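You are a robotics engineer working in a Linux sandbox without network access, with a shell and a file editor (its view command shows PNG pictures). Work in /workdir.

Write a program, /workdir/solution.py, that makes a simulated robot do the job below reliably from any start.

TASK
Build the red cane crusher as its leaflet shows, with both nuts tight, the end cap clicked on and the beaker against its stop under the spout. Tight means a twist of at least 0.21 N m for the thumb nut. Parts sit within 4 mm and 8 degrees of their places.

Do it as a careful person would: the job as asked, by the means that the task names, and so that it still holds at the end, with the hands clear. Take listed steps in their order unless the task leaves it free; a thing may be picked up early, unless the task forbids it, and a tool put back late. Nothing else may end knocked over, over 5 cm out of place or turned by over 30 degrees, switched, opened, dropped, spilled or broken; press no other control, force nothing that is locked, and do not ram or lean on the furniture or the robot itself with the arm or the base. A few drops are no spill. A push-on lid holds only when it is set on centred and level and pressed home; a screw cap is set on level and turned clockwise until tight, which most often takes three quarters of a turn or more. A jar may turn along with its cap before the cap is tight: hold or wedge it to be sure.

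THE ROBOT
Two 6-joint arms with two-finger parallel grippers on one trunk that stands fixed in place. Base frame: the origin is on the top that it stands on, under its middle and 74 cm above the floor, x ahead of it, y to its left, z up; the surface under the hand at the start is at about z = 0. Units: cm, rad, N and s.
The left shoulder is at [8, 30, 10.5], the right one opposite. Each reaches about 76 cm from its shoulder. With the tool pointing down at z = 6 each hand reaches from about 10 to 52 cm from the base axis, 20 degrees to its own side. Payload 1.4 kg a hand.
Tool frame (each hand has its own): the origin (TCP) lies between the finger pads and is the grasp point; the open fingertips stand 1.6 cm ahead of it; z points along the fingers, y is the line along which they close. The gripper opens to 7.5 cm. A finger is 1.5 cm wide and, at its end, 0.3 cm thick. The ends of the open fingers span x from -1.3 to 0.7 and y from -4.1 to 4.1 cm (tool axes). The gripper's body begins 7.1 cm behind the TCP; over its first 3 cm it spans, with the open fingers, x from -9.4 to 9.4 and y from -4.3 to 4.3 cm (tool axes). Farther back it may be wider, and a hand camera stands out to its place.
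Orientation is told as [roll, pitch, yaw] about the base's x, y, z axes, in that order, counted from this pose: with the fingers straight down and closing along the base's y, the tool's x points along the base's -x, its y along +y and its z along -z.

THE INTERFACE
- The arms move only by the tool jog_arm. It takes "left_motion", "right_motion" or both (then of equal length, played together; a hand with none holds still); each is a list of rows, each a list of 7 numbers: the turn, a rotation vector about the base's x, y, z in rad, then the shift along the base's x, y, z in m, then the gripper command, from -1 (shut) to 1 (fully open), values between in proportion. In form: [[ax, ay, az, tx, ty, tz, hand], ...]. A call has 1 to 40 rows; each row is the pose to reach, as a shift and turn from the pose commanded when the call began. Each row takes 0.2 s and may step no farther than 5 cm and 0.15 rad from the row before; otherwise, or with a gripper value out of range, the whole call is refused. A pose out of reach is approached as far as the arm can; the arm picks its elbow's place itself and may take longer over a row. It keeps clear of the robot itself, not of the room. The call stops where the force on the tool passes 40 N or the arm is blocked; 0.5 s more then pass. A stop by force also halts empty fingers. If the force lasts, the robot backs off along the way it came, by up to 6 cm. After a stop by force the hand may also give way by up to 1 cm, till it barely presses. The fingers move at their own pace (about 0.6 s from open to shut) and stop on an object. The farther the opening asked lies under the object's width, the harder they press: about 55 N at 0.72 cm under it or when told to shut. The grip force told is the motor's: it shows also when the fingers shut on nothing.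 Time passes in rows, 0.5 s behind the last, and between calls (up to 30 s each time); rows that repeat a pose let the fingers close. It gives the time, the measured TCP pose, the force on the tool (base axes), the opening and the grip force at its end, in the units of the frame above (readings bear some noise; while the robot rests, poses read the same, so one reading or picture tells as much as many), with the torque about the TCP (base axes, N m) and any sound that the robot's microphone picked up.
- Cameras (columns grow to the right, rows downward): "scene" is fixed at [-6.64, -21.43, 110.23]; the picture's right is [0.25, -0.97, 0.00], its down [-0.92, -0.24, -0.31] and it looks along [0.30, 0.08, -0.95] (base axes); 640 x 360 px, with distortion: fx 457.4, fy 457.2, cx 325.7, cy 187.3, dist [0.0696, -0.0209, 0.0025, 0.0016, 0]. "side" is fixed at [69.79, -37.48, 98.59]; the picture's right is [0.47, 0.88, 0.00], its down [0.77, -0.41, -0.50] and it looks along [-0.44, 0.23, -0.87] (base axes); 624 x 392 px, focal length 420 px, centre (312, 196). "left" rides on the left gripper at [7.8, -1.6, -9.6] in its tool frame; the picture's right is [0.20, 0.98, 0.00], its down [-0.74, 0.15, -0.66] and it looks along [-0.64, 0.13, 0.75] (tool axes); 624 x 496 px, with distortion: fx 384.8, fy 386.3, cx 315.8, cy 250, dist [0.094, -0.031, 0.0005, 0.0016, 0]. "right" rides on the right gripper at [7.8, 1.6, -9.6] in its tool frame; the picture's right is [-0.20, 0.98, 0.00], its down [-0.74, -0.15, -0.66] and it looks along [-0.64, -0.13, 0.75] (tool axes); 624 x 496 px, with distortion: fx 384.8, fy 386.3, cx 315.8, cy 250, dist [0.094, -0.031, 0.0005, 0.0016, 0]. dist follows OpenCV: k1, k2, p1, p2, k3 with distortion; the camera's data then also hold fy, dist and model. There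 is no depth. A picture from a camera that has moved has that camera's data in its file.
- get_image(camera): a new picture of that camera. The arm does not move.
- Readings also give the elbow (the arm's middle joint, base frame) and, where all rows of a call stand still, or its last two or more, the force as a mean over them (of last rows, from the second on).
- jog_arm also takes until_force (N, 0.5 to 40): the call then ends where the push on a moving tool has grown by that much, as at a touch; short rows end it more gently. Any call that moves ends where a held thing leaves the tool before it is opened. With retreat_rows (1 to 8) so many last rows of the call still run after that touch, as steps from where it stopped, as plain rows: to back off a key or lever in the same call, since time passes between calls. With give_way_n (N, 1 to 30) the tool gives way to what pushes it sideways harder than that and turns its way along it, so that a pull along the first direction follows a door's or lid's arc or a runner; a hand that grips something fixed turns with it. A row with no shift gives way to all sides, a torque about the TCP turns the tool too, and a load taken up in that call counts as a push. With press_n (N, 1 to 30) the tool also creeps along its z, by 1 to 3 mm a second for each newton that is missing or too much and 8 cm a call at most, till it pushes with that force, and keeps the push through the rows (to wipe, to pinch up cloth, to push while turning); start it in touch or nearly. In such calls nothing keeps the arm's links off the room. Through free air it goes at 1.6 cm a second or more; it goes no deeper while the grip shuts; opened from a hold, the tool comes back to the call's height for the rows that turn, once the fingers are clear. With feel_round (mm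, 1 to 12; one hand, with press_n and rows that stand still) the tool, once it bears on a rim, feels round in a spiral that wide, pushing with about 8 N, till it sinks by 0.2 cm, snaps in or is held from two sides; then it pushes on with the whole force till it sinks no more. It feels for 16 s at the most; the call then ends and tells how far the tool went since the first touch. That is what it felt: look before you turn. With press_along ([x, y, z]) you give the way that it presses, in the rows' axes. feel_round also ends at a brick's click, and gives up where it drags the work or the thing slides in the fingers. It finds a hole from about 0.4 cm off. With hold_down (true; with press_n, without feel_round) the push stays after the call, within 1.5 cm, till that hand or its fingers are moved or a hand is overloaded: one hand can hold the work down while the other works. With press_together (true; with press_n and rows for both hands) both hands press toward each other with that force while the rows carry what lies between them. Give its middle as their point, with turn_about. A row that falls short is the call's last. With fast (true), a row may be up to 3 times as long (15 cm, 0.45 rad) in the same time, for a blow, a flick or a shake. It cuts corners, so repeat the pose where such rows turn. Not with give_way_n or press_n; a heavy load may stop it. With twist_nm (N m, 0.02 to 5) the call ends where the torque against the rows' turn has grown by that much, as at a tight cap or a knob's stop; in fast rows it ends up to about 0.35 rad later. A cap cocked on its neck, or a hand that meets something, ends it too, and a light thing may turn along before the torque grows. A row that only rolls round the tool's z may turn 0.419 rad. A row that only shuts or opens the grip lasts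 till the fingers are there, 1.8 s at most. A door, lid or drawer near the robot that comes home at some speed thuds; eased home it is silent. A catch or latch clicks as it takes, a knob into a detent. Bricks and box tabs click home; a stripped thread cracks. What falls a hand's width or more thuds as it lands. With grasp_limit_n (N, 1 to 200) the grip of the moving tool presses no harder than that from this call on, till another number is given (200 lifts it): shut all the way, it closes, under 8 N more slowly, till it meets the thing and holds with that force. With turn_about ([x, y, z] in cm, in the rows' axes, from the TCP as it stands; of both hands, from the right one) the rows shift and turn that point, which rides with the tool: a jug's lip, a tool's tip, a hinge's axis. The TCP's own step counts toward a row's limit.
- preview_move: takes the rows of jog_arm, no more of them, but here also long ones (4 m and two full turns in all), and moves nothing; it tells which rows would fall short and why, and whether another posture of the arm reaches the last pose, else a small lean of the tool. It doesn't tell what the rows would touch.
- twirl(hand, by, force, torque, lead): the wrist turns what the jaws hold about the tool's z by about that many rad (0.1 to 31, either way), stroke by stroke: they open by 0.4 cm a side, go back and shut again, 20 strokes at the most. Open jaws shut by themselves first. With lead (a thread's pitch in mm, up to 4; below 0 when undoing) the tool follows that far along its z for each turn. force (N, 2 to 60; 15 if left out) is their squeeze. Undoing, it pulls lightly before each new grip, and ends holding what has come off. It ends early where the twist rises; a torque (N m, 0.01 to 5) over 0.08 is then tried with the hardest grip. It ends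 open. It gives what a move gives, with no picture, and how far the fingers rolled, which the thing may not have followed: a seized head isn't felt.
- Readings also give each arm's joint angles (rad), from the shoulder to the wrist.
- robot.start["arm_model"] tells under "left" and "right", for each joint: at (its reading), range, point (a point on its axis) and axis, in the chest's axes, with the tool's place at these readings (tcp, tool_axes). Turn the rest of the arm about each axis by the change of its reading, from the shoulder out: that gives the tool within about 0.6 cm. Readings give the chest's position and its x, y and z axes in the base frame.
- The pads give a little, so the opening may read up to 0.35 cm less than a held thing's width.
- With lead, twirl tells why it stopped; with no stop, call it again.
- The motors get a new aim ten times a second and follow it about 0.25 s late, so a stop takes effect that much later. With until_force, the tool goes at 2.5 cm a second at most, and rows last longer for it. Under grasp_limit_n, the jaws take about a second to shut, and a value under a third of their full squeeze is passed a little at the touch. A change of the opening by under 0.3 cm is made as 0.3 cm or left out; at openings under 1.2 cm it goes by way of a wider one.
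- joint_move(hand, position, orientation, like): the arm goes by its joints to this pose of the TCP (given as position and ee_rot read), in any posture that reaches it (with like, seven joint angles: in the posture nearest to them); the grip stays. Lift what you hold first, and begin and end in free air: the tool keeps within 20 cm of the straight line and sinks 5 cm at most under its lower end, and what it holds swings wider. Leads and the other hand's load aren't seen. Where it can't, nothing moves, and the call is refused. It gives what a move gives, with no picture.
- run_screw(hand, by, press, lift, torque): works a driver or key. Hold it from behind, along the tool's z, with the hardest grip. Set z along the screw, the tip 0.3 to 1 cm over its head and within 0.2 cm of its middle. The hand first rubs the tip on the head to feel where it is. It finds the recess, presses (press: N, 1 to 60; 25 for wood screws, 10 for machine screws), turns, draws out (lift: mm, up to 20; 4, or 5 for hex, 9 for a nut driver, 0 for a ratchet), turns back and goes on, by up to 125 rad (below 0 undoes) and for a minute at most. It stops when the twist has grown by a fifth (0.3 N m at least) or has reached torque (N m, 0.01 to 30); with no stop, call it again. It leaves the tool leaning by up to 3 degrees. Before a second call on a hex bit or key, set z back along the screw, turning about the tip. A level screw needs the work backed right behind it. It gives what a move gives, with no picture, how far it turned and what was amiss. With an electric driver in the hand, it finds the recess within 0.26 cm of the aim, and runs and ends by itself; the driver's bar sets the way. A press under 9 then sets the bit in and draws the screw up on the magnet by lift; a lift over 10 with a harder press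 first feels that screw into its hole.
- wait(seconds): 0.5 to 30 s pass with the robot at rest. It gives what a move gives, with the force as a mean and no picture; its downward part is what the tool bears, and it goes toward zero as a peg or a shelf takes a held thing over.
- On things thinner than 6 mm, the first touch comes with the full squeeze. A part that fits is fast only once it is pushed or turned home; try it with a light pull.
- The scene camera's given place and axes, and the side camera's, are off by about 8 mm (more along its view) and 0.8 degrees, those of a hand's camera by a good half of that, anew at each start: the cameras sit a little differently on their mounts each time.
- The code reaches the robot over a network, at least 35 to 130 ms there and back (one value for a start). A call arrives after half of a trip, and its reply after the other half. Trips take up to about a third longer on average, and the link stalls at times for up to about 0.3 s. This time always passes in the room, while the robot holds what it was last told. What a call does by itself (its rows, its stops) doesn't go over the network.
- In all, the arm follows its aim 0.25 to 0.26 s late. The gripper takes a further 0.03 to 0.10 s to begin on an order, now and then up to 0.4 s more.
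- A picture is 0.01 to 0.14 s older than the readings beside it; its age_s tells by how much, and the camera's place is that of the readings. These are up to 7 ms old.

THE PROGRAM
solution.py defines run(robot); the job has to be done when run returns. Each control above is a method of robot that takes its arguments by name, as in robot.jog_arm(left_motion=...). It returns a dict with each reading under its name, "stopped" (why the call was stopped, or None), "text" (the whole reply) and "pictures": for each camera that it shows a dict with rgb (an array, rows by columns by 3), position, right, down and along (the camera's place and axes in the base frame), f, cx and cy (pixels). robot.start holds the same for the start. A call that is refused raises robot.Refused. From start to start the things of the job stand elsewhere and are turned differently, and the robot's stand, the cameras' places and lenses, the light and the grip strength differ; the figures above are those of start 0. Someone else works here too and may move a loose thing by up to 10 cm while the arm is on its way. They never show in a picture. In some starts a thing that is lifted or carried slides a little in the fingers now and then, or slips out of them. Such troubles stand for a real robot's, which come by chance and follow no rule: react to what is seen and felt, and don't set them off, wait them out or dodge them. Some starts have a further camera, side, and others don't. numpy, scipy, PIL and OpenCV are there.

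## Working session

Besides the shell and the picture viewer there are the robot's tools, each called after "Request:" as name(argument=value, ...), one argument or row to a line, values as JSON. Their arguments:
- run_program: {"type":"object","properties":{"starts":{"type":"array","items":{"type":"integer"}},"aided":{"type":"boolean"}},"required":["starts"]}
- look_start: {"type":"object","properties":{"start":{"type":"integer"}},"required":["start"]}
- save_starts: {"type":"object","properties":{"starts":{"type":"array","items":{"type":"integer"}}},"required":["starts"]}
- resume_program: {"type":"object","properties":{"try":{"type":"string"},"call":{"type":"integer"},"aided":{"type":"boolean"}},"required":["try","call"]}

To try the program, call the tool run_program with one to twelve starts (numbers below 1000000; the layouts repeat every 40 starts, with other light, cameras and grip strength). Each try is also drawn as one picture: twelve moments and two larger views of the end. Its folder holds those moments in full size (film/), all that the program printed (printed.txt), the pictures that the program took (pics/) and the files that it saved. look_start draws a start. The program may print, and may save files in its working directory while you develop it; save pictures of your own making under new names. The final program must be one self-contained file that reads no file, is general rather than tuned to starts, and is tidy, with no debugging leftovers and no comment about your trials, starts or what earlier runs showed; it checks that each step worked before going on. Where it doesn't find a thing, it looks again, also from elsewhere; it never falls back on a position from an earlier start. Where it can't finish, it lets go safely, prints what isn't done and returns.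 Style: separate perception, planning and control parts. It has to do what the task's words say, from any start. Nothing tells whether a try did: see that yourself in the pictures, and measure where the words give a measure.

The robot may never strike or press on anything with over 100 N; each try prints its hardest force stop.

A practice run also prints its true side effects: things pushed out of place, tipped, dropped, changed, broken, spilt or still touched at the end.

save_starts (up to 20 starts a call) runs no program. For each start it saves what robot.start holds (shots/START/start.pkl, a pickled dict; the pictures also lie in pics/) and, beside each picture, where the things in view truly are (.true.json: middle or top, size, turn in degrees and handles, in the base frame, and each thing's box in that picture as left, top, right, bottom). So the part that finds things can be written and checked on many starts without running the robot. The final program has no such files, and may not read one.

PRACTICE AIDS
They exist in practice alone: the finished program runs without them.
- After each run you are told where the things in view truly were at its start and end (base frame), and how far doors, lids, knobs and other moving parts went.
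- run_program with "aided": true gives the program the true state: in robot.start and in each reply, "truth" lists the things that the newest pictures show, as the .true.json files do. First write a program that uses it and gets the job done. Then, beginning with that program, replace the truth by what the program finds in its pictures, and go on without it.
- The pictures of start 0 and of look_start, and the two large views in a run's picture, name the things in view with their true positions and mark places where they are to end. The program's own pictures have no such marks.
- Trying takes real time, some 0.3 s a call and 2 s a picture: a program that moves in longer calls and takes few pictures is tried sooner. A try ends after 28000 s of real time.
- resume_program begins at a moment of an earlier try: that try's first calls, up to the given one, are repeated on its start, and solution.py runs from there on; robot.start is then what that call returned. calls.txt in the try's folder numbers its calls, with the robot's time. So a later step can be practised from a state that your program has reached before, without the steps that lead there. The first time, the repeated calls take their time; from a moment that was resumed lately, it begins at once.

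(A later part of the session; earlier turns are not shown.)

View /workdir/tmp/a.png

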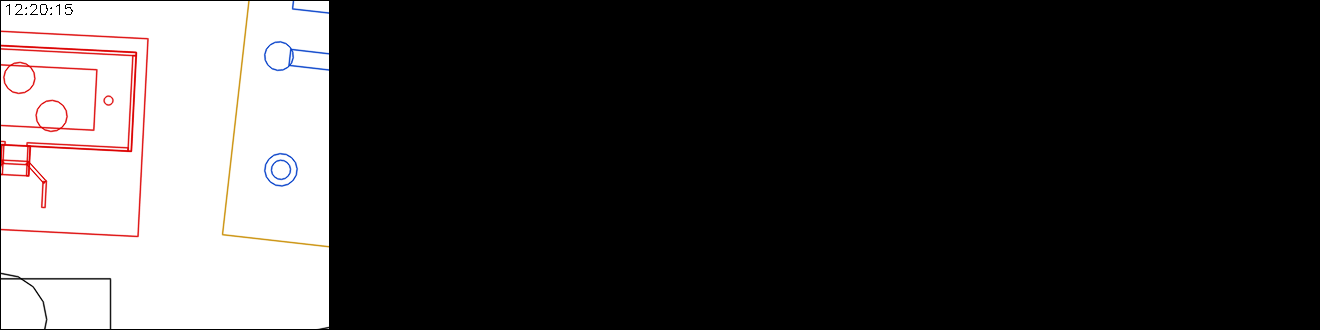

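```bash
cd /workdir; cat > tmp/a8.py <<'E'
exec(open('/workdir/dev/fake.py').read().replace("__name__=='__main__'","False"))
for s in (12,14):
  W=fake(s);S=W.scene
  for seat in SEATS[:19]: force(W,seat)
  seat=SEATS[19];S.parts=[p for p in S.parts if p.seat];at=S.base.frame.at@pose(seat.place);out=S.base.frame.at[:3,:3]@seat.out
  for g in [Grip((0,0,z),5.04,d,turns=48) for z in(2.4,3.4,4.3) for d in(-.8,.4,1.25)]+[Grip((2.45,0,4.0),.15,d,turns=48) for d in (.9,)]:
    r=[]
    for h in HANDS:
        holds,ok=holds_for(BEAKER,g)
        if g.width<1:
            holds=spin(np.arange(48)*np.pi/24)@pose(g.point)@spin(np.pi/2)@(pose(-np.array(g.point))@holds[:,:1]);ok=np.ones(holds.shape[:2],bool)&(np.abs(LEANS)<1.2)[:,None]
        T=at@holds[ok];sp=Space(W.arms[h],hand_balls(h,g.width+.7),S.solids())
        gap=np.array([np.where(sp.arm.room(q)>.018,sp.clearance(q,1.5,SLOPE),-9) for q in[sp.arm.joints_for(shifted(T,d*out)) for d in(0,1.2,2.1)]])
        r.append('%s %.2f/%.2f'%(h[0],gap[:2].min(0).max(),gap.min(0).max()))
    print(s,g.point,g.depth,*r)
E
python3 tmp/a8.py
```

```text
12 (0, 0, 2.4) -0.8 l -0.77/-1.33 r -0.92/-0.93
12 (0, 0, 2.4) 0.4 l -0.76/-1.22 r -0.58/-0.58
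12 (0, 0, 2.4) 1.25 l -0.93/-1.09 r -0.03/-0.35
12 (0, 0, 3.4) -0.8 l -1.09/-1.42 r -0.68/-0.79
12 (0, 0, 3.4) 0.4 l -0.97/-1.43 r -0.43/-0.54
12 (0, 0, 3.4) 1.25 l -0.84/-1.10 r -0.27/-0.37
12 (0, 0, 4.3) -0.8 l -1.12/-1.51 r -0.52/-0.76
12 (0, 0, 4.3) 0.4 l -1.12/-1.37 r -0.44/-0.44
12 (0, 0, 4.3) 1.25 l -0.78/-1.27 r -0.23/-0.26
12 (2.45, 0, 4.0) 0.9 l -0.03/-0.51 r 0.03/-0.07
14 (0, 0, 2.4) -0.8 l -0.11/-0.11 r -0.07/-0.11
14 (0, 0, 2.4) 0.4 l 0.43/0.35 r 0.40/0.11
14 (0, 0, 2.4) 1.25 l 0.59/0.54 r 0.48/0.26
14 (0, 0, 3.4) -0.8 l 0.31/-0.06 r 0.11/-0.03
14 (0, 0, 3.4) 0.4 l 0.42/0.15 r 0.34/0.23
14 (0, 0, 3.4) 1.25 l 0.58/0.35 r 0.46/0.43
14 (0, 0, 4.3) -0.8 l 0.08/0.08 r -0.09/-0.09
14 (0, 0, 4.3) 0.4 l 0.15/0.15 r -0.00/-0.00
14 (0, 0, 4.3) 1.25 l 0.38/0.38 r 0.22/0.22
14 (2.45, 0, 4.0) 0.9 l 1.50/1.50 r 1.50/1.50
```

```bash
cd /workdir; cat > tmp/p.py <<'E'
import sys;sys.path.insert(0,'dev');from sub import *
sub('c_shape','''pitch=0.25), ("grey",), (0, 25, 90), 0, [Grip((0, 0, 3.4), 5.04, 0.4)],
''','''pitch=0.25), ("grey",), (0, 25, 90), 0,
              [Grip((0, 0, 3.4), 5.04, 0.4), Grip((0, 0, 4.2), 5.04, 1.25, effort=4.0, turns=48)],
''')
sub('c_shape','BASE_TOP + 0.1), (1.3,)','BASE_TOP + 0.1), (1.1,)')
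E
python3 tmp/p.py; ./fk.sh 12 14; grep -A12 "LEG 19" tmp/fake12.log | head -20 | cut -c1-150; python3 -c "
import pickle;d=pickle.load(open('tmp/G12.pkl','rb'));print([d['values'][h][21:] for h in ('left','right')])"
```

```text
12 legs 22 sim 825 cpu 85 carry 1362 high 853
14 legs 23 sim 832 cpu 81 carry 1315 high 647
LEG 19 beaker left [21.02 45.77  3.58] -45.0 (0, 0, 3.4) True 24.31
at grasp [ 0. -0.  0.]
closed beaker -0.1 50
put [-0.    0.   -0.25]
plan beaker 2.6 15.6
LEG 19 beaker right [22.    2.53  3.75] 67.5 (0, 0, 4.2) False 18.18
at grasp [0. 0. 0.]
closed beaker -0.1 50
side view 0.0 0
off [-0.   -1.89  0.19] tilt [-0. -0.] yaw -172.5
peck 1.1 0.4 [ 0. -0. -0.] [0. 0. 0.] 4.94
slide -0.25 -0.25 [-0.  0.  0.] [0. 0. 0.]
[array([-0.15219536,  0.26844523,  0.49280663]), array([-0.14204682, -0.26690806,  0.05942316])]
```

```bash
cd /workdir; cat > tmp/p.py <<'E'
import sys;sys.path.insert(0,'dev');from sub import *
sub('k_work',' or lying[2, 2] < 0.99:',':')
sub('g_track','if best[0] < 0.7 and shape.size > 4:','if best[0] < (0.45 if lying else 0.7) and shape.size > 4:')
sub('l_build','''                self.retrieve(seat.kind)
                leg = plan_leg(self.arms, self.scene, seat)
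''','''                leg = self.choose_leg(seat)
''')
sub('l_build','''    def confirm(''','''    def choose_leg(self, seat):
        """The first leg towards a seat. If there is none, one of the parts for it is to be looked at afresh."""
        self.retrieve(seat.kind)
        try:
            return plan_leg(self.arms, self.scene, seat)
        except Trouble:
            for part in self.scene.loose(seat.kind)[:1]:
                self.forget(part)
            raise

    def confirm(''')
sub('j_scout','if has_room(scene, match.part):','if has_room(scene, match.part) and not by_a_foot(match.part.middle()):')
sub('f_find','''                by_foot = sign != "brass" and min(solid.distance(point * [1, 1, 0]) for solid in FOOT_PLATES) < 2
''','''                by_foot = sign != "brass" and by_a_foot(point)
''')
sub('f_find','def spots_in(','''def by_a_foot(point):
    """Whether a point lies where the bolts of an arm's foot may pass for parts."""
    return min(solid.distance(point * [1, 1, 0]) for solid in FOOT_PLATES) < 2


def spots_in(''')
E
python3 tmp/p.py; cat >> dev/lib.py <<'E'
def runpic(run,n,values,load={}):
    """a run's picture by call number, placed by calibrated arms"""
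    meta=pickle.load(open(f'/workdir/runs/{run}/meta.pkl','rb'));files=sorted(glob.glob(f'/workdir/runs/{run}/keep/*.png'),key=lambda f:int(os.path.basename(f).split('_')[0]))[-len(meta):]
    k=[m['n'] for m in meta].index(n);m=meta[k];L=m['last'];M=models()
    for h in HANDS: M[h].values=values[h]
    rd={h:NOM[h].joints_for(pose(L[h+'_position'],rpy(L[h+'_ee_rot']))) for h in HANDS};q={h:M[h].true_joints(rd[h],load.get(h,0)) for h in HANDS};h=m['cam']
    p=Picture(dict(m['lens'],rgb=cv2.imread(files[k])[:,:,::-1].copy()),h,rd[h],Frame(M[h].tool(q[h])@M[h].mount(),doubt(.2*DEG,.08)),[M[k].balls(q[k],hand_balls(k,L[k+'_opening'])) for k in HANDS])
    p.cams={k:M[k].tool(q[k])@M[k].mount() for k in HANDS};return p
E
cat > tmp/a9.py <<'E'
exec(open('/workdir/dev/lib.py').read())
st=pickle.load(open(glob.glob('runs/026_start22/ck_*end.pkl')[0],'rb'));ims=[]
for n in(431,445):
    p=runpic('026_start22',n,st['values'],{'left':.17});part=Part(PLATE,Frame(p.cams['left']@st['held']['left'][1],None))
    ims.append(draw(Outline(p,PLATE.shape,part.frame),400));t=time.time()
    fit,fr=find_nearby(part,p,[],1.0,False);print(fit,step_between(part.frame.at,fr.at)*[57,57,57,1,1,1],time.time()-t);ims.append(draw(Outline(p,PLATE.shape,fr),400))
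mont(ims,4,'tmp/a.png',1)
E
python3 tmp/a9.py
```

```text
1.0382321372959031 [ 0.25  0.06  0.94 -0.21  0.1  -0.54] 0.29578566551208496
0.8015230607504598 [-0.24 -0.56 -0.14 -0.1   0.02 -0.05] 0.27181148529052734
```

View /workdir/tmp/a.png

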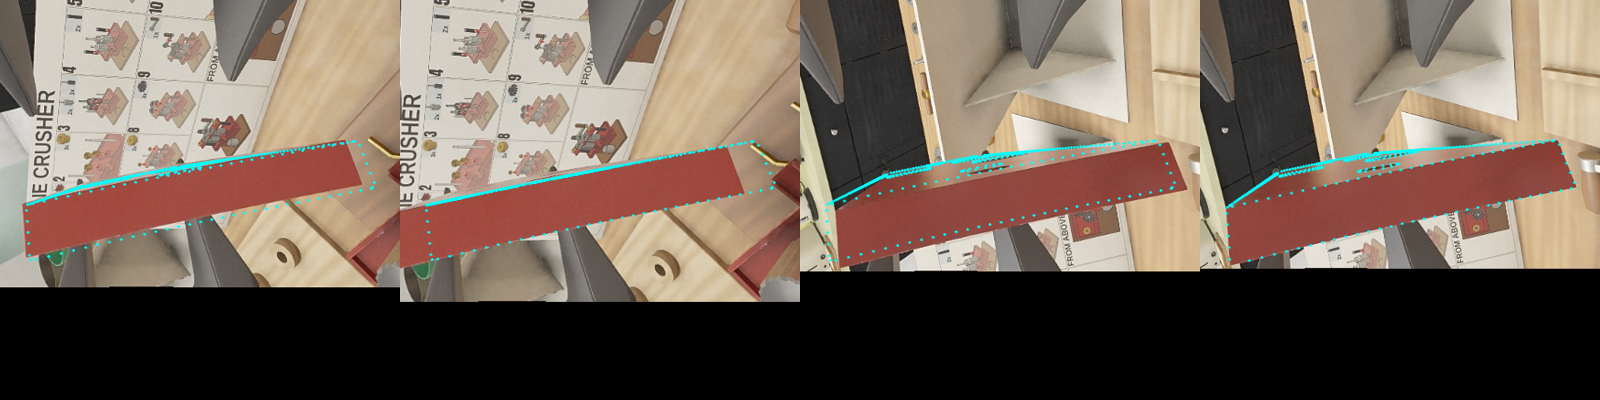

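```bash
cd /workdir; grep -n ': "[A-Z]' src/*.py; sed -i 's/: "Seat" = None/: object = None/; s/: "Frame" = None/: object = None/; s/: "Leg" = None/: object = None/' src/*.py; cat > tmp/p.py <<'E'
import sys;sys.path.insert(0,'dev');from sub import *
sub('k_work','span, alone) or part.seat):','span, alone) or part.seat or not alone):')
s=open('dev/devrun.py').read()
i=s.index('def load():');j=s.index('LOG=open');open('dev/devrun.py','w').write(s[:i]+s[j:])
E
python3 tmp/p.py; cat > mk.sh <<'E'
#!/bin/bash
# mk.sh FILE : dev build; the sources, the dev driver and FILE in one file
cd /workdir
(echo "import os;os.environ['OMP_NUM_THREADS']='1';os.environ['OPENBLAS_NUM_THREADS']='1'"; cat src/*.py; echo; cat dev/devrun.py; echo "log=devlog;cv2.setNumThreads(1);np.set_printoptions(precision=2,suppress=True,linewidth=200)"; cat $1) > solution.py
python3 -m py_compile solution.py
E
grep -n "def log\|def snap" -A2 src/*.py; python3 - <<'E'
import re
a=set(re.findall(r'^(?:def|class) (\w+)',''.join(open(f).read() for f in __import__('glob').glob('/workdir/src/*.py')),re.M));b=set(re.findall(r'^(?:def|class) (\w+)',open('/workdir/dev/devrun.py').read(),re.M));print(a&b)
E
cat > tmp/e5.py <<'E'
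def run(robot): full(robot)
E
./mk.sh tmp/e5.py
(./fk.sh > tmp/fk.out 2>&1 &)
```

```text
src/c_shape.py:225:    shaft: "Seat" = None
src/d_sight.py:18:    parent: "Frame" = None
src/h_plan.py:98:    then: "Leg" = None
src/a_geom.py:21:def log(*words):
src/a_geom.py-22-    pass
src/a_geom.py-23-
--
src/a_geom.py:25:def snap(*words):
src/a_geom.py-26-    pass
src/a_geom.py-27-
{'snap'}
```

```bash
cd /workdir; cat tmp/fk.out | cut -c1-200 | tail -50; ps aux | grep fake | head -3; wc src/*.py solution.py
```

```text
agent     4505  0.0  0.0   3464  2412 ?        S    05:10   0:00 xargs -P2 -n1 python3 dev/fake.py
   207    835   6381 src/a_geom.py
   156   1120   8321 src/b_arm.py
   250   1895  14030 src/c_shape.py
   294   1963  15433 src/d_sight.py
   147   1008   9199 src/e_calib.py
   457   3263  25438 src/f_find.py
   126    893   6992 src/g_track.py
   224   1405  12188 src/h_path.py
   350   2517  19813 src/h_plan.py
   122    694   6545 src/i_drive.py
   132    744   6972 src/j_hands.py
   165   1035   9106 src/j_scout.py
   345   1807  17952 src/k_work.py
   134    500   5729 src/l_build.py
  3199  20077 170675 solution.py
  6308  39756 334774 total
```

```bash
cd /workdir; cat fk.sh; cat dev/devrun.py; cat src/l_build.py; free -m
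```

```text
#!/bin/bash
# fk.sh [starts] : offline planner harness on two cores
cd /workdir; L=${@:-$(ls tmp/G*.pkl | tr -dc '0-9\n' | sort -n)}
echo $L | tr ' ' '\n' | MALLOC_TRIM_THRESHOLD_=300000000 MALLOC_MMAP_THRESHOLD_=300000000 xargs -P2 -n1 python3 dev/fake.py 2>&1 | sort -n | cut -c1-330
import sys,pickle,time,os,importlib.util,traceback,glob
LOG=open('log.txt','w')
def devlog(*a):
    print(*[np.round(x,2) if isinstance(x,(np.ndarray,float)) else x for x in a],file=LOG,flush=True)
class Spy:
    """counts calls, keeps the metadata of pictures"""
    def __init__(s,r): s.r=r;s.start=r.start;s.Refused=r.Refused;s.n=0;s.last=r.start;s.meta=[];s.drive=None;s.rec=[];s.truth=r.start.get('truth')
    def __getattr__(s,k):
        f=getattr(s.r,k)
        def call(**a):
            r=f(**a);s.n+=1
            if k=='get_image':
                c=a['camera'];s.truth=r.get('truth');s.meta.append(dict(n=s.n,cam=c,lens={x:y for x,y in r['pictures'][c].items() if x!='rgb'},last={x:y for x,y in s.last.items() if x not in('pictures','truth','text','arm_model')},truth=r.get('truth')))
                pickle.dump(s.meta,open('meta.pkl','wb'))
            else:
                s.last=r
                odd=[(x,r[x]) for x in r if not x.startswith(('left_','right_','time_s','text','pictures','truth','chest','head')) and r[x] and 'joints allow' not in x and 'stops so far' not in x and 'stopped in' not in x]
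                if odd: devlog('  !',s.n,k,odd)
            return r
        return call
def which_start(robot):
    p=np.r_[robot.start['left_position'],robot.start['right_position']]
    T=pickle.load(open('/workdir/tmp/startpos.pkl','rb'));return min(T,key=lambda s:norm(T[s]-p))
def unpack_scene(d):
    K={k.name:k for k in COUNTS};S=Scene(Part(BASE,Frame(d['base'],None)),d['wood'] if isinstance(d['wood'],tuple) else tuple(tuple(d['wood'][h]) for h in HANDS))
    S.boards=[(BOARDS[k],Frame(a,None)) for k,a in d['boards']];S.stands=[(STAND,Frame(a,None)) for a in d['stands']];S.clutter=[Solid(*c) for c in d['clutter']]
    S.parts=[Part(K[n],Frame(grounded(S,K[n],a),doubt(3*DEG,.2))) for n,a in d['parts']];return S
def dev_setup(robot,H):
    s=which_start(robot);d=pickle.load(open(f'/workdir/tmp/scene{s}.pkl','rb'))
    for h in HANDS:
        t=H.drive.tool(h);az=-SIDE[h]*H.drive.joints(h)[0]
        H.drive.play(h,H.drive.line(h,nudged(t,np.r_[-0.45*heading(az+np.pi/2),-2,0,13]),step=2))
    for h in HANDS: H.arms[h].values=d['values'][h].copy()
    H.scene=unpack_scene(d);H.unseen=[];H.floor=0.;devlog('start',s,os.getcwd());return s
NPIC=[0]
def snap(outlines,part):
    """drawn outlines, one panel a picture"""
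    ims=[];name=part.kind.name[:3];centre=part.middle() if part.kind in(PLATE,CRANK) else part.frame.world()[:3,3];half=max(4.5,min(12,1.2*part.kind.shape.size))
    for p in dict.fromkeys(o.picture for o in outlines):
        if centre is None: c,k=p.size/2,1.
        else: c,dep=p.project(centre);k=250/(half*p.focal[0]/dep)
        A=np.array([[-k,0,250+k*c[0]],[0,-k,250+k*c[1]]]);im=cv2.warpAffine((255*(p.rgb[:,:,::-1]/255.)**0.8).astype(np.uint8),A,(500,500),flags=cv2.INTER_CUBIC)
        for o in outlines:
            if o.picture is p and len(o.rows):
                for x in o.lay()[1]@A[:,:2].T+A[:,2]: cv2.circle(im,tuple(np.round(x*16).astype(int)),11,(255,255,0),-1,cv2.LINE_AA,4)
        ims.append(im)
    NPIC[0]+=1;devlog('  v%03d'%NPIC[0]);ims and cv2.imwrite('v%03d_%s.jpg'%(NPIC[0],name),np.hstack(ims))
REC=[]
def record(drive):
    play=drive.play
    def logged(hand,*a,**k):
        r=play(hand,*a,**k);R=drive.readings
        REC.append(dict(hand=hand,aim=drive.aim[hand].copy(),read=drive.read(hand),f=R[hand+'_ft_force'],m=R[hand+'_moment'],load=drive.load[hand],stop=r,t=R['time_s']));pickle.dump(REC,open('rec.pkl','wb'));return r
    drive.play=logged
def save_state(W,robot,tag):
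    """checkpoint for resume_program"""
    S=W.scene;d=W.drive
    part=lambda p:(p.kind.name,p.frame.at,p.frame.cov,SEATS.index(p.seat) if p.seat else None)
    st=dict(values={h:W.arms[h].values for h in HANDS},base=S.base.frame.at,wood=S.wood,boards=[(1 if len(sh.fine)>1 else -1,f.at) for sh,f in S.boards],stands=[f.at for _,f in S.stands],clutter=[(c.at,c.half,c.round) for c in S.clutter],parts=[],
        full=[part(p) for p in S.parts],held={h:part(p) for h,p in W.held.items()},drive={k:getattr(d,k) for k in('aim','lead','push','asked','load','wish','readings','lenses')},more={k:getattr(W,k) for k in('done',) if hasattr(W,k)})
    st['drive']['readings']={k:v for k,v in d.readings.items() if k not in('pictures','truth','arm_model')}
    pickle.dump(st,open('ck_%03d_%s.pkl'%(robot.n,tag),'wb'));devlog('== checkpoint',robot.n,tag,'t=%.0f cpu=%.0f'%(d.readings['time_s'],time.process_time()))
def resume(robot,f):
    st=pickle.load(open(glob.glob('/workdir/runs/'+f+'*.pkl')[0],'rb'));K={k.name:k for k in COUNTS}
    robot.start=dict(st['drive']['readings'],pictures=st['drive']['lenses']);robot.last=robot.start;robot.n=int(f.split('ck_')[1][:3]);W=Builder(robot);S=W.scene=unpack_scene(st)
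    for h in HANDS: W.arms[h].values=st['values'][h]
    W.unseen=[];W.floor=0.;vars(W.drive).update(st['drive']);vars(W).update(st['more'])
    S.parts=[Part(K[n],Frame(a,c,S.base.frame if k is not None else None),None if k is None else SEATS[k]) for n,a,c,k in st['full']]
    W.held={h:Part(K[n],Frame(a,c,Frame(W.drive.tool(h)@W.arms[h].mount(),None))) for h,(n,a,c,k) in st['held'].items()};return W

def dump_scene(W,f):
    S=W.scene
    pickle.dump(dict(values={h:W.arms[h].values for h in HANDS},base=S.base.frame.at,wood=S.wood,boards=[(1 if len(sh.fine)>1 else -1,fr.at) for sh,fr in S.boards],stands=[fr.at for _,fr in S.stands],clutter=[(c.at,c.half,c.round) for c in S.clutter],parts=[(p.kind.name,p.frame.at) for p in S.parts]),open(f,'wb'))
def full(robot,ck=None,last=20):
    robot=Spy(robot);t0=time.time();W=resume(robot,ck) if ck else Builder(robot);end='done'
    try:
        if not ck: W.survey();dump_scene(W,'scene.pkl');devlog('missing',[k.name for k in W.scene.missing()])
        for seat in SEATS[W.done:last]:
            save_state(W,robot,'s%02d'%W.done);devlog('real %.0f'%(time.time()-t0));W.persist(seat);W.done+=1
    except Trouble as e: end=str(e)
    except Exception as e: devlog(traceback.format_exc());end=repr(e)
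    save_state(W,robot,'end')
    try: W.leave()
    except Exception as e: devlog(traceback.format_exc())
    LOG.flush();T=sum('TROUBLE' in l for l in open('log.txt'))
    print(W.done,end,'| %d troubles, %d pics, real %.0f cpu %.0f sim %.0f'%(T,len(robot.meta),time.time()-t0,time.process_time(),W.drive.readings['time_s']))


# ======================================================================================================================
# Control: the job
# ======================================================================================================================

class Builder(Worker):
    """Works through the leaflet's steps, checks each, and sets right what goes wrong."""

    def __init__(self, robot):
        super().__init__(robot)
        self.done, self.leg, self.misses = 0, None, 0

    def build(self):
        self.survey()
        for seat in SEATS:
            self.persist(seat)
            self.done += 1

    def persist(self, seat, tries=15):
        for left in reversed(range(tries)):
            try:
                self.fill(seat)
                if seat.kind is NUT:
                    Screwing(self, self.scene.fitted(seat)).tighten()
                if seat.kind is CAP:
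                    self.align_crank()
                break
            except Trouble as trouble:
                log("TROUBLE", trouble)
                if not left:
                    raise
                self.recover()
        for arm in self.arms.values():
            arm.failed_in.clear()

    def fill(self, seat):
        """Gets a part into a seat, by way of the table where no one hold will do."""
        for _ in range(7):
            if self.scene.fitted(seat):
                return
            if not self.held:
                leg = self.choose_leg(seat)
                log("LEG", SEATS.index(seat), leg.part.kind.name, leg.hand, leg.part.middle(), np.arctan2(-leg.hold[2, 0], -leg.hold[2, 2]) / DEG, leg.grip.point, leg.rest is not None, leg.effort)
                self.leg, self.misses = leg, 0
                self.pick(leg)
            (hand, part), = self.held.items()
            if self.misses % 3 == 2 or self.leg.grip.slack:
                self.put_aside(hand)
            elif self.leg.rest:
                self.put(hand, [self.leg.rest])
            elif self.leg.then:
                log("PASS", self.leg.then.hand, self.leg.then.grip.point, np.arctan2(-self.leg.then.hold[2, 0], -self.leg.then.hold[2, 2]) / DEG)
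                self.hand_over(self.leg.then)
                self.leg, self.misses = self.leg.then, 0
            else:
                Fitting(self, hand, seat).insert()
                self.confirm(part)
        raise Trouble(f"the {seat.kind.name} does not get to its seat")

    def choose_leg(self, seat):
        """The first leg towards a seat. If there is none, one of the parts for it is to be looked at afresh."""
        self.retrieve(seat.kind)
        try:
            return plan_leg(self.arms, self.scene, seat)
        except Trouble:
            for part in self.scene.loose(seat.kind)[:1]:
                self.forget(part)
            raise

    def confirm(self, part):
        """Checks that a part sits in its seat. If it does not, it counts as loose or as lost."""
        scene, seat = self.scene, part.seat
        at = find_in_seat(scene, part, [self.drive.picture(hand) for hand in HANDS])
        if at is None or not sits_well(seat, at):
            self.check_base()
            part.sit(seat, scene.base)
            at = find_in_seat(scene, part, self.view(part, (17, 28), 3))
        if at is None:
            self.forget(part)
            raise Trouble(f"the {part.kind.name} is not to be seen in its seat")
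        part.loosen(scene.base.frame.at @ at)
        if not sits_well(seat, at):
            raise Trouble(f"the {part.kind.name} does not sit well")
        part.sit(seat, scene.base, 0.25)

    def align_crank(self):
        """Turns the crank back if it no longer points as the leaflet shows."""
        scene, crank = self.scene, next(part for part in self.scene.parts if part.kind is CRANK)
        for _ in range(4):
            at, seat = find_in_seat(scene, crank, self.view(crank, (22, 34))), crank.seat
            if at is not None and abs(yaw_of(at)) < 4 * DEG:
                return
            if at is not None:
                turn = np.clip(-yaw_of(at), -0.8, 0.8)
                turns = turn_about(carry(scene.base.frame.at, seat.place), rot_about(Z, np.linspace(0, turn, 20)))
                leg = Handling(self.arms, scene, crank).turning_leg(turns[[0, 10, -1]] @ crank.frame.world())
                self.take(leg)
                try:
                    self.drive.play(leg.hand, self.arms[leg.hand].joints_for(turns @ self.drive.tool(leg.hand)))
                finally:
                    self.let_go(leg.hand).sit(seat, scene.base, 0.25)
                self.withdraw(leg.hand)
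        raise Trouble("the crank does not point as the leaflet shows")

    def recover(self):
        """Takes stock after a step that failed."""
        if self.tried:
            self.arms[self.tried[0]].failed_in.append(self.tried[1])
        self.tried, self.misses, self.floor = None, self.misses + 1, 0.0
        with contextlib.suppress(Trouble):
            for hand in HANDS:
                if hand in self.held and not self.holds(hand):
                    self.forget(self.let_go(hand))
                self.withdraw(hand)
            self.check_base()

    def leave(self):
        """Sets down what is held and takes the hands clear."""
        for hand in HANDS:
            with contextlib.suppress(Trouble):
                if hand in self.held:
                    self.put_aside(hand)
            with contextlib.suppress(Trouble):
                self.park(hand)


def run(robot):
    builder = Builder(robot)
    try:
        builder.build()
    except Trouble as trouble:
        print(f"Stopped: {trouble}. Not done:", ", ".join(seat.kind.name for seat in SEATS[builder.done:]))
    builder.leave()
               total        used        free      shared  buff/cache   available
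Mem:            3984         678        3204          13         331        3306
Swap:              0           0           0
```

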